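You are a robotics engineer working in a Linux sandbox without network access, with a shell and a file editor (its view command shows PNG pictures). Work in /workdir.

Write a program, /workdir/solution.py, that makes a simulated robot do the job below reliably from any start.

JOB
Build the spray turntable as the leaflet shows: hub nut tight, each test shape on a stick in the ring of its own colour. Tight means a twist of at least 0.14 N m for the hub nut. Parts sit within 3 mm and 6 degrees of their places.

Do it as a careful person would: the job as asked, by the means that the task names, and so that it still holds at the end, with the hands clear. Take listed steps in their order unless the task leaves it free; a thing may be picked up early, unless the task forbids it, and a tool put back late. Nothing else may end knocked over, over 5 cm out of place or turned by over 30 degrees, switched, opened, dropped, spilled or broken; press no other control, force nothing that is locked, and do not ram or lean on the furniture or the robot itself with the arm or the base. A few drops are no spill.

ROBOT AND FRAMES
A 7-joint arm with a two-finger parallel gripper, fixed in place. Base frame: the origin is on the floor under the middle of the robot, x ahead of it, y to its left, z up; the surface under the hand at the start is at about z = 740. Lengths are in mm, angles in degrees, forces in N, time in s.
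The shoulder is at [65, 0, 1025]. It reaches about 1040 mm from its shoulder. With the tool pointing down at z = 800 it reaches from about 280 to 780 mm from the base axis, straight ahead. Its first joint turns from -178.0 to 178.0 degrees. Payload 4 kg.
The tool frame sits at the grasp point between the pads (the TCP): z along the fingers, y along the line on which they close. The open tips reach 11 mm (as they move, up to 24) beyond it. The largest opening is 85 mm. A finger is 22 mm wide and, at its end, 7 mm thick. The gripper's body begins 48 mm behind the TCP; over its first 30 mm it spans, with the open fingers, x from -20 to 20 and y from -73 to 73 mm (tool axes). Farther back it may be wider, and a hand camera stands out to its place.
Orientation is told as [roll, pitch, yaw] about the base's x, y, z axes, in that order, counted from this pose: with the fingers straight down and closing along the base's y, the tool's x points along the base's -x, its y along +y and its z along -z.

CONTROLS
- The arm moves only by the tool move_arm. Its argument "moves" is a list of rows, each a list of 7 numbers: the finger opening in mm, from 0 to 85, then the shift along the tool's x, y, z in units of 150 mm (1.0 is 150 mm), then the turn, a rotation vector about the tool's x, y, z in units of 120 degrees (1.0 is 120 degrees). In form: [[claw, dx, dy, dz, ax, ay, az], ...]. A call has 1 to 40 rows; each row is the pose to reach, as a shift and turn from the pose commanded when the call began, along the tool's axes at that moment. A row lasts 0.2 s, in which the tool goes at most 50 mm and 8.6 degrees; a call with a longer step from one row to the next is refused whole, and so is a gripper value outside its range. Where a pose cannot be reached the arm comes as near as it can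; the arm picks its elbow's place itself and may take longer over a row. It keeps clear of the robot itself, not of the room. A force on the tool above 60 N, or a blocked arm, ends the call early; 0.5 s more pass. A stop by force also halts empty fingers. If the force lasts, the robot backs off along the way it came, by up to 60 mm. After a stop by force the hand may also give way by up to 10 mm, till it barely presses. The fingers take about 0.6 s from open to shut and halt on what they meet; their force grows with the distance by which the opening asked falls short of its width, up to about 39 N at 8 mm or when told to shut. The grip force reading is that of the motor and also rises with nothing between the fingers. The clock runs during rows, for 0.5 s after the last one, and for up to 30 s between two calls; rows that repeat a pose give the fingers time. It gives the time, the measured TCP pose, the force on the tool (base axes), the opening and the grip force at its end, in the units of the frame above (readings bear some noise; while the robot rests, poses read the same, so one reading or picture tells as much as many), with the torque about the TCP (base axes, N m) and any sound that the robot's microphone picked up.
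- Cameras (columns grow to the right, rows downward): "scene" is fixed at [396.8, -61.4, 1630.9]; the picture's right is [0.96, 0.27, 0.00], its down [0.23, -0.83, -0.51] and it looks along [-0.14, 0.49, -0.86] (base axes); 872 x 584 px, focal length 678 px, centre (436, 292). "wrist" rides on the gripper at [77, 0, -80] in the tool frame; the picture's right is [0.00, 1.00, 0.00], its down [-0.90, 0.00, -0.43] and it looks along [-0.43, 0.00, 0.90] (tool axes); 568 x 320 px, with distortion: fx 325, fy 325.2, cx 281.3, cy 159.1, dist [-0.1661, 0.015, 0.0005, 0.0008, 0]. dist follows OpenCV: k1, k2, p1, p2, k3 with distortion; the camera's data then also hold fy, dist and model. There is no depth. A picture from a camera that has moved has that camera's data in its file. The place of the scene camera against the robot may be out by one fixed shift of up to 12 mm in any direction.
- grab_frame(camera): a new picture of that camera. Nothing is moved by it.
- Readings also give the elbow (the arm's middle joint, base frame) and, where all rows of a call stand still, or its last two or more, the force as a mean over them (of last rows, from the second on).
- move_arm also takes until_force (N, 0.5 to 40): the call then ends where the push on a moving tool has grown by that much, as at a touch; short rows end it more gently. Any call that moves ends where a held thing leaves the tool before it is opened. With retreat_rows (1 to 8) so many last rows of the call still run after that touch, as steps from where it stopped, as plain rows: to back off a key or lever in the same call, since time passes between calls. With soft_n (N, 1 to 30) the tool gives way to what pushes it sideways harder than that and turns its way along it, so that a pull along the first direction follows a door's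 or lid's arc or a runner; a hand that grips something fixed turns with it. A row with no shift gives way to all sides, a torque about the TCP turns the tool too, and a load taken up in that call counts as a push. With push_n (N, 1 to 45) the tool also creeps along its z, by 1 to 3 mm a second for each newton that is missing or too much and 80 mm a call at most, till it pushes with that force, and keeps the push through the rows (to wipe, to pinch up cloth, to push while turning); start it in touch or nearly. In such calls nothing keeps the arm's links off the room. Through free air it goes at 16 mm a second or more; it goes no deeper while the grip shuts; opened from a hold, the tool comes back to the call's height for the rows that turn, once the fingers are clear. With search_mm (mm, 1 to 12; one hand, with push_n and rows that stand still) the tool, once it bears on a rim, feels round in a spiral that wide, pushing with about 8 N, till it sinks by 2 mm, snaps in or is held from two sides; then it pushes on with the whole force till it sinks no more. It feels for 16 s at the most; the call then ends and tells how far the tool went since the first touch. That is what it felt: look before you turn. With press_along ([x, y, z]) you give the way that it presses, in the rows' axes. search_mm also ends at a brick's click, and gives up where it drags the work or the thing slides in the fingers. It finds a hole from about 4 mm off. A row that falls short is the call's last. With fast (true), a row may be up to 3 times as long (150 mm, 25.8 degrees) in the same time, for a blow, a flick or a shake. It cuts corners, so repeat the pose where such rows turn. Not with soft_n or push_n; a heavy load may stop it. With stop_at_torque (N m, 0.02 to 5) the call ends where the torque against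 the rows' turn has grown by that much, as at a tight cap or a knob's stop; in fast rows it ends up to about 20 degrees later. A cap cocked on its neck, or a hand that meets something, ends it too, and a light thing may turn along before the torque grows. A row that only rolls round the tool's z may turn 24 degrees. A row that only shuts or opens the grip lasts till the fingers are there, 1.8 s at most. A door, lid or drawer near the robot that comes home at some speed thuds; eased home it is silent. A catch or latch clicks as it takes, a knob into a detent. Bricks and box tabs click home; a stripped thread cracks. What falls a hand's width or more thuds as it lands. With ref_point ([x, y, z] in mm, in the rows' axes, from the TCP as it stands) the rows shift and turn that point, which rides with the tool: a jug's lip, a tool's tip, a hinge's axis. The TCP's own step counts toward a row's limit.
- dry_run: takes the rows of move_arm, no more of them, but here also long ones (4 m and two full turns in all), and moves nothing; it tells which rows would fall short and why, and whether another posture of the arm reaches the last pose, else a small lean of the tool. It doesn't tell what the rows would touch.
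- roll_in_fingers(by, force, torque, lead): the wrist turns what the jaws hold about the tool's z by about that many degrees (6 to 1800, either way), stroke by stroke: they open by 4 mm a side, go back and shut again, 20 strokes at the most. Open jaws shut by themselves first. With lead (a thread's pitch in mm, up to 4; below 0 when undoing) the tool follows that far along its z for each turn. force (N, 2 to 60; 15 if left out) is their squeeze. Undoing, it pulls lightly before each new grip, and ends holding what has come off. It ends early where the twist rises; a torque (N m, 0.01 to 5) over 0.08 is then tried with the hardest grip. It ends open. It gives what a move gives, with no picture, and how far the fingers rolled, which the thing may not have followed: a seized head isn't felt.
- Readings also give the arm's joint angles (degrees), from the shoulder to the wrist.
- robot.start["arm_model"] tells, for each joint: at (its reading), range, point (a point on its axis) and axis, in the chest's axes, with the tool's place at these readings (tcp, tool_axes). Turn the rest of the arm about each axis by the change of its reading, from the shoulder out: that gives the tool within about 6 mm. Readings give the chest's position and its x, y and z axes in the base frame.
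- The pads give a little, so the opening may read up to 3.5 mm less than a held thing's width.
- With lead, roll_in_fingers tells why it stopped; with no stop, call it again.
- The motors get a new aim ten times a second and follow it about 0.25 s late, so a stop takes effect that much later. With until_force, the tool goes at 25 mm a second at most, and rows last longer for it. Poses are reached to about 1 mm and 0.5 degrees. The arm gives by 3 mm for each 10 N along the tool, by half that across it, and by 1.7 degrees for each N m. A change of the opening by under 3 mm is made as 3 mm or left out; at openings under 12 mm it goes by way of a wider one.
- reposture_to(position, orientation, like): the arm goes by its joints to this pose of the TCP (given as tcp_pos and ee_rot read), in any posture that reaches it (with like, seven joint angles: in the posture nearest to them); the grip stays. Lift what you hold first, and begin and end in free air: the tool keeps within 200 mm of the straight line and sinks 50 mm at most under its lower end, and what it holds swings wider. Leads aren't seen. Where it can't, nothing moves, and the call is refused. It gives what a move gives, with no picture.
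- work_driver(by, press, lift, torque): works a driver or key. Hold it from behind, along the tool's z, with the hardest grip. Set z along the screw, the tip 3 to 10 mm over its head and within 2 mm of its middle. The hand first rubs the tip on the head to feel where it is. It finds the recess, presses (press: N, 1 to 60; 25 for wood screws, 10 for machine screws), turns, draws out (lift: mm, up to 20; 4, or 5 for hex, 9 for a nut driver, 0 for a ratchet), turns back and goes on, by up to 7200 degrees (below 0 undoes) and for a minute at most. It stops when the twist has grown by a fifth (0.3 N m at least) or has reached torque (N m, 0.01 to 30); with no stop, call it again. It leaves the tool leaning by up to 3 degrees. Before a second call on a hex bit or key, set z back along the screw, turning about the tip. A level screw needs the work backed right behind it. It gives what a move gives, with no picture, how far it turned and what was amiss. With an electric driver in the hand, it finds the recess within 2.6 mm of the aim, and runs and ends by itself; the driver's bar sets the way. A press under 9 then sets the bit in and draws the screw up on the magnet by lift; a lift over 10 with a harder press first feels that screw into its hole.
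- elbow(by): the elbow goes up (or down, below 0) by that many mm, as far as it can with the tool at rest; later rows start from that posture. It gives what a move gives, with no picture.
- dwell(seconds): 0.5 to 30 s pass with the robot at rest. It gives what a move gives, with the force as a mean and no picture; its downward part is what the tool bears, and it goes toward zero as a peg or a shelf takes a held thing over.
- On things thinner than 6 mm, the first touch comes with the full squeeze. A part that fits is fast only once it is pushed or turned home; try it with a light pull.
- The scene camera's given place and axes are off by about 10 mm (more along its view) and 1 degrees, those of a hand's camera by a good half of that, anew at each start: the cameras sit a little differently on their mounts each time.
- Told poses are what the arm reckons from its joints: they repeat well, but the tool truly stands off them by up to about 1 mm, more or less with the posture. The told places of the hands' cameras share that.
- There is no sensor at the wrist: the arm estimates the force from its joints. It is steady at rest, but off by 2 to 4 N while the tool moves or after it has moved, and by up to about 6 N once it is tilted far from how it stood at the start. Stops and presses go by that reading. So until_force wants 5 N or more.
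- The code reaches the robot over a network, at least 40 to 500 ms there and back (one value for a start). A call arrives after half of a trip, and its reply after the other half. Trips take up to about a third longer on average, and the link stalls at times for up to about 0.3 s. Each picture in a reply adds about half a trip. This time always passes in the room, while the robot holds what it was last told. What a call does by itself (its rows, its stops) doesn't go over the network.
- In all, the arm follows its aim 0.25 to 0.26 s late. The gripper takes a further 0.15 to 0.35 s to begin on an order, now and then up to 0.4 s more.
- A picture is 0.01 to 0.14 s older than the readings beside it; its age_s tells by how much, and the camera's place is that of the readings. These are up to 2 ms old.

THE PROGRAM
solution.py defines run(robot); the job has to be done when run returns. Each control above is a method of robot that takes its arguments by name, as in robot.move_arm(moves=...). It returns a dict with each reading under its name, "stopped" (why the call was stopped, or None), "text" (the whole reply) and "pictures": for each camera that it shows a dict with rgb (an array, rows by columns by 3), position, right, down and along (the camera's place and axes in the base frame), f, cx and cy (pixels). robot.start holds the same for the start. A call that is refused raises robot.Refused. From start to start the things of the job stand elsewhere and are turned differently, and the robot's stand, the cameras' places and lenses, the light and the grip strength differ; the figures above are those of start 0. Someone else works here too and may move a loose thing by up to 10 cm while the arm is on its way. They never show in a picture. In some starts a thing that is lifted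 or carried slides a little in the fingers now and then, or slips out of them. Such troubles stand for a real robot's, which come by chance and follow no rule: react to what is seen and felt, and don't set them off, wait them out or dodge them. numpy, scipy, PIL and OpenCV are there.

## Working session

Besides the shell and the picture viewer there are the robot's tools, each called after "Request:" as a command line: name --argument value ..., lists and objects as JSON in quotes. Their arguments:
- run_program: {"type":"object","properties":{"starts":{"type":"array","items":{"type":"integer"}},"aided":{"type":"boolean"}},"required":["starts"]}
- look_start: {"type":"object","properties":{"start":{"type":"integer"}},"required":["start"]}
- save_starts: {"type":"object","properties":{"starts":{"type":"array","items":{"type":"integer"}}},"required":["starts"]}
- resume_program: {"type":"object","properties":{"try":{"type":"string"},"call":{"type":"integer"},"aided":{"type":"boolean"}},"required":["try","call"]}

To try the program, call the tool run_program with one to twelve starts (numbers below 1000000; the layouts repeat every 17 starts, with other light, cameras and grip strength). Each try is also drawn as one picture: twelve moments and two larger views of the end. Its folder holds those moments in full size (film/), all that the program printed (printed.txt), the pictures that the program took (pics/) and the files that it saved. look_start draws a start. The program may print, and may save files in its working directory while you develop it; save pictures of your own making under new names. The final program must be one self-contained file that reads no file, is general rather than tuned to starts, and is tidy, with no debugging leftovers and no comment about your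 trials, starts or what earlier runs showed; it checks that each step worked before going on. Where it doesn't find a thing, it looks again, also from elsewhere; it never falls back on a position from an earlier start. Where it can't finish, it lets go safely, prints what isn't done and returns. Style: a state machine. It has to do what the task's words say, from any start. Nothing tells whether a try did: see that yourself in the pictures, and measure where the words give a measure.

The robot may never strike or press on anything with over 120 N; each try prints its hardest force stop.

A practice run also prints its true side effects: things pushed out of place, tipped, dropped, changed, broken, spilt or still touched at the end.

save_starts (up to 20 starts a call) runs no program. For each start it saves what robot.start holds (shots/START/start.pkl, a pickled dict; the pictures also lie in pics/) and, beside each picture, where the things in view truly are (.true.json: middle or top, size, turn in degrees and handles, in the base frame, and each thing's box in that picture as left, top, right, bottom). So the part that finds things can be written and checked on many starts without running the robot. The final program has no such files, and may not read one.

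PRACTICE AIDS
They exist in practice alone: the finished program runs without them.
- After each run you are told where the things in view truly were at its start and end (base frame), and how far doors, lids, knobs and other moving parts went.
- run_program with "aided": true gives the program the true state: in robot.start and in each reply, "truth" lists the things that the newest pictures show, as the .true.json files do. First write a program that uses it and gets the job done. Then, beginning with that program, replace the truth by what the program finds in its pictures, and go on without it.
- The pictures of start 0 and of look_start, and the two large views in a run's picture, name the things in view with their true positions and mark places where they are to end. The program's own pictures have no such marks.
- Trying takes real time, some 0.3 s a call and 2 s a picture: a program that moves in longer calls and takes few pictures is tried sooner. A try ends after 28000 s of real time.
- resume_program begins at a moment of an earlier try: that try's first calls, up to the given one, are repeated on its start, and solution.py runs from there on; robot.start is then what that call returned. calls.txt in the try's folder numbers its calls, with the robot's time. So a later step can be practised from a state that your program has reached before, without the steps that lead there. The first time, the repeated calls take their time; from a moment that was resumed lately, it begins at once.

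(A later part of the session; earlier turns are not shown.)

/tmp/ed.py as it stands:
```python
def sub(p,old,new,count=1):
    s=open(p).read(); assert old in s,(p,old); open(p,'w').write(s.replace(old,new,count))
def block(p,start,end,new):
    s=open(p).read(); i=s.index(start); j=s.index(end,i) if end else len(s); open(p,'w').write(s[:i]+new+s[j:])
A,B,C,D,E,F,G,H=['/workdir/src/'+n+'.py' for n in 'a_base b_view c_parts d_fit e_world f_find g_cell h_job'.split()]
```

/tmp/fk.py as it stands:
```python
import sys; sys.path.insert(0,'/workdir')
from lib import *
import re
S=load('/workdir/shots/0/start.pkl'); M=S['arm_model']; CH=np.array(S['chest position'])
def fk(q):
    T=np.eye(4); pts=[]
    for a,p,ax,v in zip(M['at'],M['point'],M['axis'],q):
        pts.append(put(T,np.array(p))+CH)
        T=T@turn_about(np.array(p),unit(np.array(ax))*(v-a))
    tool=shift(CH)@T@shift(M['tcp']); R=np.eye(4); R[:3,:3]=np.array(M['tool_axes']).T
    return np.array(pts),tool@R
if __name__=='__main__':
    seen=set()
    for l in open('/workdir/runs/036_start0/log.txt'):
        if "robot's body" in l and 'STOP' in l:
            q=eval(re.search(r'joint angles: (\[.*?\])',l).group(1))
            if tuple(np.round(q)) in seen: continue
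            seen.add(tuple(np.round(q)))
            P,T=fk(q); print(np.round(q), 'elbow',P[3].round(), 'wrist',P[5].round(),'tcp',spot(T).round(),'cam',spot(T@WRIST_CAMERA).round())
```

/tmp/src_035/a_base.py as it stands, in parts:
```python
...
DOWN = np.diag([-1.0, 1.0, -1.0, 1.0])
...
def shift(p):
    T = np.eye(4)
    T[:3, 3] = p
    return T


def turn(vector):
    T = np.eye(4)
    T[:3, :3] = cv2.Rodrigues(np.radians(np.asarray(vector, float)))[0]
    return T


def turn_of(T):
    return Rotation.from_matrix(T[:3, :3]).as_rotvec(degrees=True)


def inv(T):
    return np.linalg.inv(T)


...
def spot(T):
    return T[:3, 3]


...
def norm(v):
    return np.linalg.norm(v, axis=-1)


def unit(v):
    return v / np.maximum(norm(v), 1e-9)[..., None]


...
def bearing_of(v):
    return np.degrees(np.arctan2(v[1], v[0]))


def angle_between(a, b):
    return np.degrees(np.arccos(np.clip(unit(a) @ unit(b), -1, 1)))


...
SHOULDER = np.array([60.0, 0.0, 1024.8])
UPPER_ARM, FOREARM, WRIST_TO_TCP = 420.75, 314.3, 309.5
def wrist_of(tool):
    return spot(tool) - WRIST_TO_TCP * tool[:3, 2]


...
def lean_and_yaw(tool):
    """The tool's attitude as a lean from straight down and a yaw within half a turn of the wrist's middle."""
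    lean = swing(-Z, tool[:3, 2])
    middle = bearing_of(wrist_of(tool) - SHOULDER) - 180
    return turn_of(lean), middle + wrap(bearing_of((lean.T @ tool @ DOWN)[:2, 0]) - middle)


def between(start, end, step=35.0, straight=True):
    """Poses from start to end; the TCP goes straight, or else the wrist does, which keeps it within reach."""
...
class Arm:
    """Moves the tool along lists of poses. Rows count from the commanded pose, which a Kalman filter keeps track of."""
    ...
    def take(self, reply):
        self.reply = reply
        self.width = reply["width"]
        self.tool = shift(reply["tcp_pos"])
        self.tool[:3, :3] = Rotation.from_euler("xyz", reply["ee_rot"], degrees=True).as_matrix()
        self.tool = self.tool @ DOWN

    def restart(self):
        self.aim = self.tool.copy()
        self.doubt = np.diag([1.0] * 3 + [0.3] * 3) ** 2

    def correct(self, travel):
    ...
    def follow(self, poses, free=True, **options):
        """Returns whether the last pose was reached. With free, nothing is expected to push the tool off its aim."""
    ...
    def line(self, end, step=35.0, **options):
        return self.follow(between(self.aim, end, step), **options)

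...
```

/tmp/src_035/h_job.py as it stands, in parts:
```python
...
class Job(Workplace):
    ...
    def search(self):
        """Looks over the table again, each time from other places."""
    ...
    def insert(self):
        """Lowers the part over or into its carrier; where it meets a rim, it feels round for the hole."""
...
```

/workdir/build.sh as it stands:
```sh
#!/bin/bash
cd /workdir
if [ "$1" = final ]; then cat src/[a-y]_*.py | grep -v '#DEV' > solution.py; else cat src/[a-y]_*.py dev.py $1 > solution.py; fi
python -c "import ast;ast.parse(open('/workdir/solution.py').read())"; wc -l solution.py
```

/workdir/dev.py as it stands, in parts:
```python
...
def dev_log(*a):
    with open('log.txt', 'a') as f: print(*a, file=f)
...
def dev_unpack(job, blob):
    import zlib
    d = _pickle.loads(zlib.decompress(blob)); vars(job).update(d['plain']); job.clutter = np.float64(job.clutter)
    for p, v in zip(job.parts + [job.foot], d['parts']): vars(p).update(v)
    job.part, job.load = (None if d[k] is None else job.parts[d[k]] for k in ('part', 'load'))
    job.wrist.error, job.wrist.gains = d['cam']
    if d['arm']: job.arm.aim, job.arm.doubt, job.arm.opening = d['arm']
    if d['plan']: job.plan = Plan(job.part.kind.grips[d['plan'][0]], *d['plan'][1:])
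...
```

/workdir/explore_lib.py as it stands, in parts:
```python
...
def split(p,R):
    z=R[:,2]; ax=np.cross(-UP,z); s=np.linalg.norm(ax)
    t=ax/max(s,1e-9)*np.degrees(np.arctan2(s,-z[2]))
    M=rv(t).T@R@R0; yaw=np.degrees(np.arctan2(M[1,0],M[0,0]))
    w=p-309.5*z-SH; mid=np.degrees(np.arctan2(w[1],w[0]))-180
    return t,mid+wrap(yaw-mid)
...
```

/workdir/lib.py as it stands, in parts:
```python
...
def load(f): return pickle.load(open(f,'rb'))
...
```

```bash
cd /workdir; cat > /tmp/probe.py <<'E'

def run(robot):
    arm = Arm(robot)
    out = open('log.txt', 'w')
    def rows(poses):
        return [[85.0] + [float(v) for v in (*spot(inv(arm.aim) @ T) / 150, *turn_of(inv(arm.aim) @ T) / 120)] for T in poses]
    def say(tag): print(tag, arm.reply['stopped'], arm.reply['joint angles'], arm.reply['elbow'], arm.reply['tcp_pos'], arm.reply['t'], file=out, flush=True)
    say('start')
    goal = shift((-31.8, 547.8, 838.6)) @ turn((18.6, 3.1, 0)) @ turn(-129.95 * Z) @ DOWN
    way = between(arm.aim, goal, straight=False)
    print(robot.dry_run(moves=rows(way))['text'], file=out)
    for T in way:
        ok = arm.follow([T]); say('step')
        if not ok:
            print(robot.dry_run(moves=rows([T]))['text'], file=out)
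            for k in range(3):
                ok = arm.follow(between(arm.aim, T, 3)); say(' small')
                if ok: break
            if not ok: break
    for d in (X, -X, Y, -Y, Z, -Z):
        a = arm.aim.copy()
        ok = arm.line(shift(10 * d) @ a); say(str(d))
        if ok: arm.line(a); say('back')
    for by in (-30, 30):
        arm.take(robot.elbow(by=by)); say('elbow'); print(arm.reply['text'][:300], file=out)
    try:
        arm.take(robot.reposture_to(position=[50, 500, 950], orientation=[0, 0, -90], like=[90, 30, 0, 90, 0, 60, 0])); say('reposture')
    except robot.Refused as e: print('REF', e, file=out)
E
cat src/a_base.py /tmp/probe.py | grep -v '#DEV' > solution.py
```

```text
(no output)
```

Request:
resume_program --try "036_start0" --call 127 --aided true

```text
start 0: the program ran to its end; ended at 420 s after 34 calls; force stops 0; side effects: none; picture: runs/038_start0/film.png
truly, at the start (base frame, mm): thrust bearing middle [72.0, 580.0, 752.0], turned 160.0 degrees; platter middle [20.0, 799.0, 764.0], turned -157.0 degrees; washer middle [-39.0, 576.0, 755.0], turned -45.0 degrees; holding stick middle [407.0, 425.0, 785.0], turned -45.0 degrees; test shape middle [521.0, 214.0, 763.0], turned -15.0 degrees; holding stick middle [446.0, 386.0, 785.0], turned -45.0 degrees; test shape middle [410.0, 225.0, 763.0], turned 50.0 degrees; holding stick middle [485.0, 347.0, 785.0], turned -45.0 degrees; test shape middle [438.0, 175.0, 763.0], turned -139.0 degrees; holding stick middle [524.0, 308.0, 785.0], turned -45.0 degrees; test shape middle [453.0, 467.0, 763.0], turned -67.0 degrees; hub nut middle [117.0, 655.0, 754.0], turned -51.0 degrees; turntable foot middle [218.0, 501.0, 786.0], turned -45.0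 degrees; turntable board middle [211.0, 494.0, 750.0], turned -45.0 degrees
truly, at the end (base frame, mm): platter middle [218.0, 501.0, 793.0], turned -180.0 degrees; washer middle [-39.0, 576.0, 755.0], turned -45.0 degrees; holding stick middle [407.0, 425.0, 785.0], turned -45.0 degrees; test shape middle [521.0, 214.0, 763.0], turned -15.0 degrees; holding stick middle [446.0, 386.0, 785.0], turned -45.0 degrees; test shape middle [410.0, 225.0, 763.0], turned 50.0 degrees; holding stick middle [485.0, 347.0, 785.0], turned -45.0 degrees; test shape middle [438.0, 175.0, 763.0], turned -139.0 degrees; holding stick middle [524.0, 308.0, 785.0], turned -45.0 degrees; test shape middle [453.0, 467.0, 763.0], turned -67.0 degrees; hub nut middle [117.0, 655.0, 754.0], turned -51.0 degrees; turntable foot middle [218.0, 501.0, 786.0], turned -45.0 degrees; turntable board middle [211.0, 494.0, 750.0], turned -45.0 degrees
```

```bash
cd /workdir; cat runs/038_start0/log.txt | cut -c1-400
```

```text
start None [100.6, 40.9, -11.8, 90.3, 29.0, 42.9, 65.9] [14.9, 271.1, 1344.0] [-56.0, 555.0, 843.6] 379.3
every row is in reach
step None [101.4, 40.7, -10.3, 90.5, 27.7, 42.3, 60.4] [11.0, 269.0, 1345.1] [-55.1, 554.9, 843.0] 380.8
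step None [101.6, 40.2, -9.1, 91.4, 26.3, 40.5, 55.5] [10.9, 267.0, 1346.9] [-53.4, 555.1, 842.6] 382.2
step None [102.1, 40.0, -7.8, 91.9, 24.6, 39.5, 50.4] [9.0, 265.1, 1348.1] [-52.4, 554.7, 841.6] 383.4
step None [102.3, 39.6, -6.7, 92.6, 23.0, 38.3, 46.0] [8.0, 262.9, 1349.0] [-51.8, 554.1, 841.7] 384.7
step None [102.6, 39.2, -5.5, 93.3, 21.2, 37.2, 41.3] [7.0, 260.0, 1351.1] [-50.1, 553.3, 841.7] 385.8
step None [103.1, 39.0, -4.2, 93.7, 19.5, 36.2, 36.5] [5.1, 259.0, 1352.1] [-49.5, 553.3, 841.3] 387.1
step None [103.4, 38.6, -3.1, 94.5, 17.7, 35.0, 32.0] [4.0, 256.1, 1354.1] [-48.2, 552.6, 841.0] 388.3
step None [104.0, 38.4, -1.6, 95.0, 15.9, 33.9, 27.1] [2.0, 255.0, 1353.9] [-46.8, 553.1, 840.3] 389.5
step None [104.4, 38.3, -0.5, 95.4, 13.9, 33.2, 22.7] [-0.1, 254.1, 1355.1] [-46.3, 553.0, 840.2] 390.7
step None [105.8, 37.9, 2.0, 96.3, 10.6, 31.8, 19.3] [-5.0, 250.9, 1356.8] [-45.6, 552.0, 839.5] 391.9
step stopped in row 2: the arm was blocked (arm near the robot's body); the commanded pose is now the measured one [105.7, 37.9, 2.0, 96.1, 10.4, 32.0, 18.6] [-5.0, 250.9, 1356.8] [-45.3, 552.3, 839.9] 393.0
every row is in reach
 small None [105.8, 37.8, 2.8, 96.6, 8.5, 31.3, 15.2] [-4.8, 250.1, 1356.9] [-44.4, 551.6, 839.6] 394.5
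step stopped in row 1: the arm was blocked (arm near the robot's body); the commanded pose is now the measured one [105.8, 37.8, 2.8, 96.6, 8.5, 31.3, 15.3] [-4.8, 250.1, 1356.9] [-44.5, 551.6, 839.3] 395.3
every row is in reach
 small stopped in row 1: the arm was blocked (arm near the robot's body); the commanded pose is now the measured one [105.8, 37.8, 2.8, 96.6, 8.6, 31.3, 15.2] [-4.8, 250.1, 1356.9] [-44.4, 551.6, 839.4] 396.7
 small stopped in row 2: the arm was blocked (arm near the robot's body); the commanded pose is now the measured one [105.7, 37.8, 2.7, 96.6, 8.6, 31.3, 15.2] [-4.8, 250.1, 1356.9] [-44.6, 551.5, 839.4] 397.7
 small stopped in row 2: the arm was blocked (arm near the robot's body); the commanded pose is now the measured one [105.8, 37.7, 2.9, 96.8, 8.3, 30.9, 14.4] [-5.0, 248.9, 1357.0] [-44.3, 551.8, 839.4] 398.8
[1. 0. 0.] None [104.3, 37.5, 2.5, 97.3, 8.4, 30.5, 15.5] [2.2, 250.2, 1358.0] [-34.2, 551.9, 839.0] 400.0
back None [105.7, 37.7, 2.8, 96.8, 8.5, 31.0, 14.2] [-5.1, 249.1, 1357.0] [-44.2, 551.6, 839.5] 401.2
[-1. -0. -0.] None [105.4, 38.0, 0.6, 96.2, 11.5, 31.7, 10.6] [-3.9, 251.1, 1357.0] [-54.2, 551.5, 839.9] 402.4
back None [104.1, 37.7, 0.2, 96.8, 11.5, 31.2, 11.6] [3.1, 250.9, 1358.0] [-44.4, 551.4, 839.6] 403.6
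[0. 1. 0.] None [103.6, 38.7, -0.1, 94.6, 11.4, 32.3, 12.1] [3.0, 257.0, 1353.0] [-44.2, 561.8, 839.4] 404.8
back None [104.0, 37.7, 0.1, 96.8, 11.7, 31.2, 11.5] [2.9, 250.9, 1358.1] [-44.3, 551.3, 839.5] 406.0
[-0. -1. -0.] None [103.6, 36.8, -0.9, 98.8, 13.4, 30.2, 9.7] [5.9, 246.0, 1361.9] [-43.9, 541.6, 839.8] 407.2
back None [103.1, 37.8, -1.2, 96.6, 13.2, 31.5, 10.2] [6.9, 251.9, 1357.0] [-44.5, 551.6, 839.4] 408.4
[0. 0. 1.] None [103.0, 36.9, -1.6, 96.1, 13.1, 32.9, 10.4] [9.0, 246.9, 1362.2] [-44.8, 551.8, 849.9] 409.6
back None [103.2, 37.8, -1.3, 96.8, 13.4, 31.4, 10.0] [7.0, 252.1, 1357.1] [-44.8, 551.0, 839.1] 410.8
[-0. -0. -1.] None [103.3, 38.8, -1.1, 97.1, 13.7, 29.9, 9.7] [5.1, 258.0, 1353.2] [-44.6, 551.8, 829.1] 412.0
back None [103.1, 37.8, -1.4, 96.7, 13.5, 31.4, 9.9] [7.0, 253.1, 1356.8] [-44.5, 551.3, 839.0] 413.2
elbow None [80.6, 44.4, -38.1, 95.8, 51.6, 43.0, -19.9] [113.9, 285.9, 1327.9] [-44.2, 551.7, 839.0] 415.6
t: 415.6
tcp_pos: [-44.2, 551.7, 839.0]
ee_rot: [11.2, 11.6, -54.2]
wrist_force: [0.5, -0.6, -1.0]
torque: [0.06, 0.13, 0.03]
width: 85.1
grasp_force: 0.1
joint angles: [80.6, 44.4, -38.1, 95.8, 51.6, 43.0, -19.9]
elbow: [113.9, 285.9, 1327.9]
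chest position: [0.2, -0.1, 1024.8]
chest axes: [[1.0, 0
elbow None [95.9, 38.7, -12.6, 96.4, 26.4, 33.4, -0.7] [38.9, 260.9, 1353.9] [-44.6, 551.4, 839.3] 417.7
t: 417.7
tcp_pos: [-44.6, 551.4, 839.3]
ee_rot: [11.2, 11.6, -54.2]
wrist_force: [0.2, -0.8, -0.2]
torque: [0.27, 0.07, -0.04]
width: 85.1
grasp_force: 0.0
joint angles: [95.9, 38.7, -12.6, 96.4, 26.4, 33.4, -0.7]
elbow: [38.9, 260.9, 1353.9]
chest position: [0.2, -0.1, 1024.8]
chest axes: [[1.0, 0.
reposture None [93.2, 30.2, 3.6, 83.8, -2.0, 65.9, 0.5] [53.0, 212.0, 1387.9] [50.0, 500.2, 950.4] 420.3
```

```bash
cd /workdir; cat > /tmp/j.py <<'E'
exec(open('/tmp/fk.py').read().split("if __name__")[0])
rows=[]
for f in glob.glob('/workdir/runs/0[23]*/joints.txt'):
    if '036_start0' in f: continue
    for l in open(f):
        q=np.array(l.split()[2:],float)
        if len(q)==7: rows.append(q)
rows=np.unique(np.round(rows),axis=0); print(len(rows))
def nominal(tool):
    w = wrist_of(tool) - SHOULDER
    bend = np.arccos(np.clip((w @ w - UPPER_ARM ** 2 - FOREARM ** 2) / (2 * UPPER_ARM * FOREARM),-1,1))
    pitch = angle_between(w, Z) - bearing_of((UPPER_ARM + FOREARM * np.cos(bend), FOREARM * np.sin(bend)))
    M = (turn(bearing_of(w) * Z) @ turn((pitch + np.degrees(bend)) * Y)).T @ tool
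    return bearing_of(w), angle_between(M[:3,2],Z), norm(w[:2])
N=np.array([nominal(fk(q)[1]) for q in rows])
print('bearing rows, fold columns 10..80')
for b in range(50,115,5): print(b,[int(((N[:,0]>=b)&(N[:,0]<b+5)&(N[:,1]>=f)&(N[:,1]<f+5)).sum()) for f in range(10,70,5)])
B=[]
for l in open('/workdir/runs/036_start0/log.txt'):
    if "robot's body" in l and 'STOP' in l: B.append(tuple(np.round(nominal(fk(eval(re.search(r'joint angles: (\[.*?\])',l).group(1)))[1]))))
print(sorted(set(B)))
E
python /tmp/j.py 2>&1 | sed 's/np.float64//g'; grep -l "robot's body" runs/*/log.txt
```

```text
10325
bearing rows, fold columns 10..80
50 [0, 4, 7, 15, 33, 18, 58, 104, 61, 18, 37, 25]
55 [1, 10, 8, 9, 33, 64, 58, 102, 45, 40, 80, 59]
60 [5, 14, 16, 27, 29, 46, 112, 75, 42, 68, 112, 84]
65 [1, 11, 13, 7, 29, 32, 56, 75, 82, 73, 54, 99]
70 [0, 10, 2, 10, 11, 16, 18, 64, 75, 76, 58, 44]
75 [0, 1, 7, 14, 25, 19, 27, 55, 46, 79, 93, 40]
80 [0, 2, 4, 21, 18, 44, 36, 29, 55, 82, 65, 67]
85 [2, 6, 34, 7, 22, 20, 62, 42, 42, 113, 80, 27]
90 [2, 8, 7, 5, 16, 24, 13, 8, 45, 37, 25, 25]
95 [0, 4, 7, 2, 24, 14, 22, 9, 35, 83, 65, 46]
100 [0, 0, 4, 3, 21, 30, 9, 19, 12, 48, 4, 98]
105 [0, 0, 1, 3, 2, 1, 1, 9, 0, 14, 41, 50]
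110 [0, 0, 0, 0, 0, 0, 0, 0, 0, 0, 1, 13]
[((74.0), (29.0), (373.0)), ((99.0), (21.0), (453.0)), ((100.0), (24.0), (459.0)), ((100.0), (25.0), (461.0)), ((100.0), (27.0), (451.0)), ((101.0), (25.0), (462.0)), ((101.0), (26.0), (465.0)), ((102.0), (27.0), (469.0)), ((102.0), (27.0), (470.0)), ((102.0), (28.0), (473.0)), ((102.0), (30.0), (462.0)), ((102.0), (33.0), (454.0)), ((102.0), (36.0), (447.0)), ((103.0), (28.0), (473.0)), ((103.0), (30.0), (479.0)), ((103.0), (31.0), (466.0)), ((104.0), (31.0), (481.0)), ((104.0), (32.0), (483.0)), ((104.0), (32.0), (484.0)), ((104.0), (37.0), (489.0)), ((105.0), (35.0), (315.0)), ((106.0), (35.0), (314.0)), ((107.0), (39.0), (309.0)), ((109.0), (35.0), (312.0))]
runs/023_start0/log.txt
runs/026_start1/log.txt
runs/031_start1/log.txt
runs/036_start0/log.txt
runs/037_start0/log.txt
runs/038_start0/log.txt
```

```bash
cd /workdir; grep -h "robot's body" runs/023_start0/log.txt runs/026_start1/log.txt runs/031_start1/log.txt | cut -c1-330; python - <<'E'
import sys; sys.path.insert(0,'/workdir')
from lib import *
ims=[]
for s in (0,1,2,3,5,8,17,18,22):
    try: S=load(f'/workdir/shots/{s}/start.pkl')
    except Exception as e: print(s,e); continue
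    p=S['pictures']['scene']; print(s,p['position'],S['chest position'],S['arm_model']['point'][1], S['tcp_pos'])
E
```

```text
out of reach, approached as far as the arm can: row 8 (row 8: the arm would meet the robot's body; short by 15.0 mm and 0.0 degrees)
out of reach, approached as far as the arm can: row 4 (row 4: the arm would meet the robot's body; short by 33.0 mm and 1.0 degrees)
out of reach, approached as far as the arm can: row 3 (row 3: the arm would meet the robot's body; short by 30.0 mm and 1.0 degrees)
out of reach, approached as far as the arm can: row 3 (row 3: the arm would meet the robot's body; short by 34.0 mm and 2.0 degrees)
out of reach, approached as far as the arm can: row 3 (row 3: the arm would meet the robot's body; short by 28.0 mm and 2.0 degrees)
out of reach, approached as far as the arm can: row 3 (row 3: the arm would meet the robot's body; short by 8.0 mm and 1.0 degrees)
out of reach, approached as far as the arm can: row 4 (row 4: the arm would meet the robot's body; short by 10.0 mm and 1.0 degrees)
out of reach, approached as far as the arm can: row 3 (row 3: the arm would meet the robot's body; short by 24.0 mm and 1.0 degrees)
out of reach, approached as far as the arm can: row 3 (row 3: the arm would meet the robot's body; short by 29.0 mm and 1.0 degrees)
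out of reach, approached as far as the arm can: row 3 (row 3: the arm would meet the robot's body; short by 30.0 mm and 1.0 degrees)
out of reach, approached as far as the arm can: row 3 (row 3: the arm would meet the robot's body; short by 27.0 mm and 2.0 degrees)
out of reach, approached as far as the arm can: row 3 (row 3: the arm would meet the robot's body; short by 26.0 mm and 2.0 degrees)
out of reach, approached as far as the arm can: row 3 (row 3: the arm would meet the robot's body; short by 22.0 mm and 3.0 degrees)
out of reach, approached as far as the arm can: row 3 (row 3: the arm would meet the robot's body; short by 16.0 mm and 5.0 degrees)
out of reach, approached as far as the arm can: row 3 (row 3: the arm would meet the robot's body; short by 19.0 mm and 3.0 degrees)
out of reach, approached as far as the arm can: row 3 (row 3: the arm would meet the robot's body; short by 17.0 mm and 4.0 degrees)
out of reach, approached as far as the arm can: row 3 (row 3: the arm would meet the robot's body; short by 17.0 mm and 3.0 degrees)
out of reach, approached as far as the arm can: row 3 (row 3: the arm would meet the robot's body; short by 17.0 mm and 5.0 degrees)
out of reach, approached as far as the arm can: row 3 (row 3: the arm would meet the robot's body; short by 16.0 mm and 2.0 degrees)
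out of reach, approached as far as the arm can: row 3 (row 3: the arm would meet the robot's body; short by 9.0 mm and 5.0 degrees)
out of reach, approached as far as the arm can: row 3 (row 3: the arm would meet the robot's body; short by 15.0 mm and 5.0 degrees)
out of reach, approached as far as the arm can: row 3 (row 3: the arm would meet the robot's body; short by 18.0 mm and 5.0 degrees)
out of reach, approached as far as the arm can: row 3 (row 3: the arm would meet the robot's body; short by 22.0 mm and 2.0 degrees)
out of reach, approached as far as the arm can: row 3 (row 3: the arm would meet the robot's body; short by 8.0 mm and 6.0 degrees)
out of reach, approached as far as the arm can: row 3 (row 3: the arm would meet the robot's body; short by 16.0 mm and 4.0 degrees)
out of reach, approached as far as the arm can: row 3 (row 3: the arm would meet the robot's body; short by 20.0 mm and 1.0 degrees)
out of reach, approached as far as the arm can: row 3 (row 3: the arm would meet the robot's body; short by 21.0 mm and 2.0 degrees)
out of reach, approached as far as the arm can: row 3 (row 3: the arm would meet the robot's body; short by 22.0 mm and 2.0 degrees)
out of reach, approached as far as the arm can: row 3 (row 3: the arm would meet the robot's body; short by 20.0 mm and 2.0 degrees)
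out of reach, approached as far as the arm can: row 3 (row 3: the arm would meet the robot's body; short by 25.0 mm and 1.0 degrees)
out of reach, approached as far as the arm can: row 3 (row 3: the arm would meet the robot's body; short by 20.0 mm and 2.0 degrees)
out of reach, approached as far as the arm can: row 3 (row 3: the arm would meet the robot's body; short by 30.0 mm and 1.0 degrees)
out of reach, approached as far as the arm can: row 3 (row 3: the arm would meet the robot's body; short by 20.0 mm and 3.0 degrees)
out of reach, approached as far as the arm can: row 3 (row 3: the arm would meet the robot's body; short by 7.0 mm and 0.0 degrees)
out of reach, approached as far as the arm can: row 3 (row 3: the arm would meet the robot's body; short by 14.0 mm and 3.0 degrees)
out of reach, approached as far as the arm can: row 3 (row 3: the arm would meet the robot's body; short by 5.0 mm and 0.0 degrees)
out of reach, approached as far as the arm can: row 3 (row 3: the arm would meet the robot's body; short by 24.0 mm and 2.0 degrees)
out of reach, approached as far as the arm can: row 4 (row 4: the arm would meet the robot's body; short by 18.0 mm and 2.0 degrees)
out of reach, approached as far as the arm can: row 3 (row 3: the arm would meet the robot's body; short by 23.0 mm and 3.0 degrees)
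out of reach, approached as far as the arm can: row 3 (row 3: the arm would meet the robot's body; short by 18.0 mm and 2.0 degrees)
out of reach, approached as far as the arm can: row 3 (row 3: the arm would meet the robot's body; short by 28.0 mm and 3.0 degrees)
out of reach, approached as far as the arm can: row 3 (row 3: the arm would meet the robot's body; short by 28.0 mm and 3.0 degrees)
out of reach, approached as far as the arm can: row 3 (row 3: the arm would meet the robot's body; short by 29.0 mm and 3.0 degrees)
out of reach, approached as far as the arm can: row 3 (row 3: the arm would meet the robot's body; short by 28.0 mm and 2.0 degrees)
out of reach, approached as far as the arm can: row 5 (row 5: the arm would meet the robot's body; short by 11.0 mm and 0.0 degrees)
out of reach, approached as far as the arm can: row 3 (row 3: the arm would meet the robot's body; short by 33.0 mm and 0.0 degrees)
out of reach, approached as far as the arm can: row 3 (row 3: the arm would meet the robot's body; short by 33.0 mm and 0.0 degrees)
out of reach, approached as far as the arm can: row 3 (row 3: the arm would meet the robot's body; short by 31.0 mm and 1.0 degrees)
out of reach, approached as far as the arm can: row 3 (row 3: the arm would meet the robot's body; short by 34.0 mm and 1.0 degrees)
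out of reach, approached as far as the arm can: row 3 (row 3: the arm would meet the robot's body; short by 31.0 mm and 1.0 degrees)
out of reach, approached as far as the arm can: row 3 (row 3: the arm would meet the robot's body; short by 10.0 mm and 1.0 degrees)
out of reach, approached as far as the arm can: row 3 (row 3: the arm would meet the robot's body; short by 27.0 mm and 1.0 degrees)
out of reach, approached as far as the arm can: row 3 (row 3: the arm would meet the robot's body; short by 33.0 mm and 3.0 degrees)
out of reach, approached as far as the arm can: row 3 (row 3: the arm would meet the robot's body; short by 23.0 mm and 2.0 degrees)
out of reach, approached as far as the arm can: row 3 (row 3: the arm would meet the robot's body; short by 28.0 mm and 5.0 degrees)
out of reach, approached as far as the arm can: row 3 (row 3: the arm would meet the robot's body; short by 20.0 mm and 2.0 degrees)
out of reach, approached as far as the arm can: row 3 (row 3: the arm would meet the robot's body; short by 33.0 mm and 3.0 degrees)
out of reach, approached as far as the arm can: row 3 (row 3: the arm would meet the robot's body; short by 32.0 mm and 3.0 degrees)
out of reach, approached as far as the arm can: row 3 (row 3: the arm would meet the robot's body; short by 29.0 mm and 3.0 degrees)
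  STOP None ['joint angles: [111.5, 36.9, 50.0, 95.1, -49.6, 56.1, -50.5]', "out of reach, approached as far as the arm can: row 3 (row 3: the arm would meet the robot's body; short by 1.0 mm and 4.0 degrees)"] to [ 76.  548.1 915.2] (array([17.2, -3.4,  0. ]), np.float64(-44.44076663937321))
  STOP None ['joint angles: [112.2, 36.9, 51.0, 95.8, -50.9, 55.7, -44.6]', "out of reach, approached as far as the arm can: row 4 (row 4: the arm would meet the robot's body; short by 1.0 mm and 8.0 degrees)"] to [ 92.5 535.6 910.6] (array([25.8,  7.4,  0. ]), np.float64(-39.30366757955163))
  STOP None ['joint angles: [112.0, 36.9, 50.9, 95.7, -50.7, 56.0, -44.2]', "out of reach, approached as far as the arm can: row 3 (row 3: the arm would meet the robot's body; short by 2.0 mm and 5.0 degrees)"] to [ 67.1 569.5 914.1] (array([ 4. , -8.6,  0. ]), np.float64(-37.89201087349254))
  STOP None ['joint angles: [112.1, 36.9, 50.9, 95.7, -50.7, 55.9, -44.2]', "out of reach, approached as far as the arm can: row 3 (row 3: the arm would meet the robot's body; short by 1.0 mm and 6.0 degrees)"] to [ 65.  527.3 928.5] (array([ 33.9, -10. ,   0. ]), np.float64(-36.54161530727086))
0 [ 396.8  -61.4 1630.9] [0.2, -0.1, 1024.8] [65.4, 0.4, 0.0] [8.2, 424.9, 998.1]
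1 [-558.4  612.5 1522.1] [-0.0, 0.0, 1024.7] [63.4, -4.2, 0.0] [360.9, 284.3, 1042.1]
2 [ 330.2 -189.8 1661. ] [0.0, 0.0, 1024.8] [64.6, -2.8, 0.0] [282.7, 359.3, 1023.1]
3 [-651.   663.3 1654.3] [0.0, -0.1, 1024.7] [56.7, -4.2, 0.0] [414.2, 103.5, 1095.0]
5 [-515.2  750.2 1377.5] [0.1, 0.1, 1024.7] [63.8, -3.8, 0.0] [400.0, 355.1, 989.9]
8 [-396.1  664.7 1693.3] [0.0, -0.0, 1024.9] [63.4, -4.1, 0.0] [370.8, 307.2, 1052.7]
17 [-471.9  499.1 1553.3] [0.2, -0.0, 1025.0] [63.8, -3.8, 0.0] [344.1, 321.3, 1063.1]
18 [-426.5  989.4 1436.9] [-0.0, -0.1, 1024.7] [65.3, -0.7, 0.0] [117.9, 444.5, 1018.9]
22 [ 561.3  -97.5 1568.2] [-0.1, 0.1, 1024.7] [65.4, -0.5, 0.0] [80.6, 416.5, 1062.9]
```

```bash
cd /workdir; python - <<'E'
exec(open('/tmp/ed.py').read())
block(A,"    def follow(self","    def line(self",'''    def follow(self, poses, free=True, swings=2, **options):
        """Returns whether the last pose was reached. With free, nothing is expected to push the tool off its aim.
        Where the robot's own mast is in the way, the elbow swings aside a few times."""
        poses = list(poses) + [poses[-1]]
        while poses:
            steps = [inv(self.aim) @ T for T in poses[:40]]
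            steps = steps[:next((k for k, T in enumerate(steps) if norm(turn_of(T)) > 150), 40)]
            rows = [[float(v) for v in (self.opening, *spot(T) / 150, *turn_of(T) / 120)] for T in steps]
            self.take(self.robot.move_arm(moves=rows, **options))
            end = poses[len(steps) - 1]
            travel = spot(end) - spot(self.aim)
            if "robot's body" in self.reply["text"] and swings:
                dev_log('  BODY', self.reply['stopped'], self.reply['joint angles'])  #DEV
                for by in (250, -25):
                    self.take(self.robot.elbow(by=by))
                    dev_log('   elbow', self.reply['joint angles'], self.reply['stopped'])  #DEV
                self.restart()
                reached = np.argmin([norm(spot(T) - spot(self.aim)) + 4 * norm(turn_of(inv(self.aim) @ T)) for T in poses[:len(steps)]])
                return self.follow(between(self.aim, poses[reached], 5) + poses[reached + 1:], free, swings - 1, **options)
            if self.reply["stopped"] and "until_force" in options and norm(turn_of(steps[-1])) < 3:
                along = unit(travel)
                self.aim = shift(along * (along @ (spot(self.tool) - spot(self.aim)))) @ self.aim
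                self.doubt[:3, :3] += np.outer(along, along)
                return False
            if self.reply["stopped"] or "out of reach" in self.reply["text"]:
                dev_log('  STOP', self.reply['stopped'], [l for l in self.reply['text'].split('\\n') if 'reach' in l or 'joint angles' in l], 'to', spot(end), lean_and_yaw(end))  #DEV
                self.restart()
                return False
            self.aim, poses = end, poses[len(steps):]
            if free and norm(travel) > 8:
                self.correct(travel)
        return True

''')
E
cat rs.py; cat /tmp/x.py /tmp/stop.py; python rs.py 036_start0 | head -12
```

```text
"""rs.py RUN [CALL [extra.py]] : lists resumable states, or builds solution.py to resume at one"""
import sys,pickle,os,zlib
def stream(f):
    with open(f,'rb') as h:
        while True:
            try: yield pickle.load(h)
            except EOFError: return
S=list(stream(f'runs/{sys.argv[1]}/states.pkl'))
if len(sys.argv)==2:
    print(' '.join('%d:%s/%s'%(c,n[:3],pickle.loads(zlib.decompress(b))['part']) for c,n,b in S))
else:
    c,n,b=[s for s in S if s[0]==int(sys.argv[2])][-1]
    open('/tmp/resume.py','w').write('\n_RESUME=%r\n'%((n,b),)+(open(sys.argv[3]).read() if len(sys.argv)>3 else ''))
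    os.system('./build.sh /tmp/resume.py')

_choose0 = Job.choose
def _choose(self):
    nxt = _choose0(self)
    return self.finish if self.due() is not None and self.parts.index(self.due()) > _LAST or (self.part and self.part.tries > 10) else nxt
_choose.__name__ = 'choose'
Job.choose = _choose
_LAST = 7

_choose0 = Job.choose
def _choose(self):
    nxt = _choose0(self)
    return self.finish if self.due() is not None and self.parts.index(self.due()) > _LAST or (self.part and self.part.tries > 10) else nxt
_choose.__name__ = 'choose'
Job.choose = _choose
31:cho/None 45:car/0 47:ins/0 61:cho/0 74:car/1 76:ins/1 91:cho/1 95:sea/2 122:cho/2 130:sea/2 159:cho/2 167:sea/2 194:cho/2 202:sea/2 229:cho/2 237:sea/2 241:sea/2 268:cho/2 276:sea/2 302:sea/2 331:cho/2 339:sea/2 343:sea/2 347:sea/2 351:sea/2 378:cho/2 387:sea/2 414:cho/2 422:sea/2 426:sea/2 430:sea/2 434:sea/2 463:cho/2 471:sea/2 498:cho/2 506:sea/2 533:cho/2 541:sea/2 569:sea/2 573:sea/2 602:cho/2 610:sea/2 639:cho/2 647:sea/2 651:sea/2 655:sea/2 659:sea/2 663:sea/2 667:sea/2 697:cho/2 705:sea/2 732:cho/2 740:sea/2 768:sea/2 798:cho/2
```

```bash
cd /workdir; sed 's/_LAST = 7/_LAST = 2/' /tmp/x.py > /tmp/x2.py; python rs.py 036_start0 122 /tmp/x2.py
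```

```text
1852 solution.py
```

Request:
resume_program --try "036_start0" --call 122 --aided true

```text
start 0: the program ran to its end; ended at 447 s after 50 calls; force stops 0; side effects: none; picture: runs/039_start0/film.png
truly, at the start (base frame, mm): thrust bearing middle [72.0, 580.0, 752.0], turned 160.0 degrees; platter middle [20.0, 799.0, 764.0], turned -157.0 degrees; washer middle [-39.0, 576.0, 755.0], turned -45.0 degrees; holding stick middle [407.0, 425.0, 785.0], turned -45.0 degrees; test shape middle [521.0, 214.0, 763.0], turned -15.0 degrees; holding stick middle [446.0, 386.0, 785.0], turned -45.0 degrees; test shape middle [410.0, 225.0, 763.0], turned 50.0 degrees; holding stick middle [485.0, 347.0, 785.0], turned -45.0 degrees; test shape middle [438.0, 175.0, 763.0], turned -139.0 degrees; holding stick middle [524.0, 308.0, 785.0], turned -45.0 degrees; test shape middle [453.0, 467.0, 763.0], turned -67.0 degrees; hub nut middle [117.0, 655.0, 754.0], turned -51.0 degrees; turntable foot middle [218.0, 501.0, 786.0], turned -45.0 degrees; turntable board middle [211.0, 494.0, 750.0], turned -45.0 degrees
truly, at the end (base frame, mm): platter middle [218.0, 501.0, 793.0], turned -180.0 degrees; washer middle [217.0, 501.0, 814.0], turned -83.0 degrees; holding stick middle [407.0, 425.0, 785.0], turned -45.0 degrees; test shape middle [521.0, 214.0, 763.0], turned -15.0 degrees; holding stick middle [446.0, 386.0, 785.0], turned -45.0 degrees; test shape middle [410.0, 225.0, 763.0], turned 50.0 degrees; holding stick middle [485.0, 347.0, 785.0], turned -45.0 degrees; test shape middle [438.0, 175.0, 763.0], turned -139.0 degrees; holding stick middle [524.0, 308.0, 785.0], turned -45.0 degrees; test shape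 middle [453.0, 467.0, 763.0], turned -67.0 degrees; hub nut middle [117.0, 655.0, 754.0], turned -51.0 degrees; turntable foot middle [218.0, 501.0, 786.0], turned -45.0 degrees; turntable board middle [211.0, 494.0, 750.0], turned -45.0 degrees; turntable leaflet middle [534.0, 659.0, 873.0], turned -38.0 degrees
Not done: hub nut, stick for the green ring, stick for the blue ring, stick for the red ring, stick for the yellow ring, green shape, blue shape, red shape, yellow shape
```

```bash
cd /workdir; cut -c1-260 runs/039_start0/log.txt | head -70
```

```text
[337] CHOOSE washer  (view 0)
[337] EXAMINE washer  (view 0)
  elbow [83.7, 48.0, -42.5, 89.5, 55.1, 55.2, 47.5] > [100.9, 40.9, -11.5, 90.3, 28.9, 42.8, 65.7] 2.599999999999966 [-0.1 -0.1 -0.4] None
  BODY stopped in row 17: the arm was blocked (arm near the robot's body); the commanded pose is now the measured one [104.9, 37.3, 2.7, 97.9, 6.9, 29.4, 1.6]
   elbow [104.9, 37.3, 2.7, 97.9, 6.9, 29.3, 1.6] None
   elbow [83.1, 42.1, -32.0, 97.0, 45.9, 38.2, -30.0] None
  measure washer [-38.9 577.  756. ] tilt 0.7 yaw -0.6 0.93 0.92 0.96 err [0.1 1.  1. ] tilt 0 yaw -45.0
[363] PLAN_STEP washer  (view 3)
  plan seat w 31 lean 0 > 0 hold [-0.   0.   0.1]
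[363] PICK washer  (view 3)
  measure washer [-39. 577. 756.] tilt 1.0 yaw -0.6 0.93 0.91 0.96 0.93 err [0. 1. 1.] tilt 0 yaw -45.0
  width 29.6
[380] CARRY washer  (view 4)
  elbow [81.4, 56.9, -37.7, 72.5, 35.2, 62.0, -18.0] > [89.7, 52.7, -19.3, 72.9, 17.8, 57.3, -7.0] 1.8000000000000114 [-0.3  0.  -0.3] None
  hand sag 0.1 ag 0.83>0.90 w 29.6 err [ 0.3 -1.   0.4] tilt 1 yaw -83.0 mine 0
  carrier 0.90 201
[386] INSERT washer  (view 5)
  insert [0. 0. 0.] left 9.9 [-0.2, -0.6, 1.3] [-0.3 -0.6  9.9]
  insert [1.2 0.  0. ] left 10.5 [0.5, -0.6, 0.4] [-0.3  0.1 10.5]
  insert [0.6 1.  0. ] left 11.0 [0.8, -2.2, -0.4] [-0.1  0.2 11. ]
  insert [-0.6  1.   0. ] left 10.2 [-0.4, -1.8, -1.0] [ 0.2 -0.3 10.2]
  insert [-1.2  0.   0. ] left 9.5 [0.1, -1.6, -0.2] [ 0.6 -0.1  9.5]
  insert [-0.6 -1.   0. ] left 0.0 [0.2, 0.0, 0.8] [ 0.3  0.3 -0.4]
[414] RELEASE washer  (view 5)
[422] INSPECT washer  (view 5)
  measure platter [218.  501.1 793.6] tilt 2.1 yaw -179.6 0.99 0.96 0.97 err [-0.   0.1  0.6] tilt 2 yaw -180.0
  measure washer [217.4 501.7 814.7] tilt 2.6 yaw -30.0 0.92 0.90 0.88 err [0.4 0.7 0.7] tilt 3 yaw -83.0
  seat washer True [-0.5  0.6  0.7] [ -1.2  -2.3 -30. ]
[442] CHOOSE washer  (view 8)
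[442] FINISH hub nut  (view 8)
real 287 s
```

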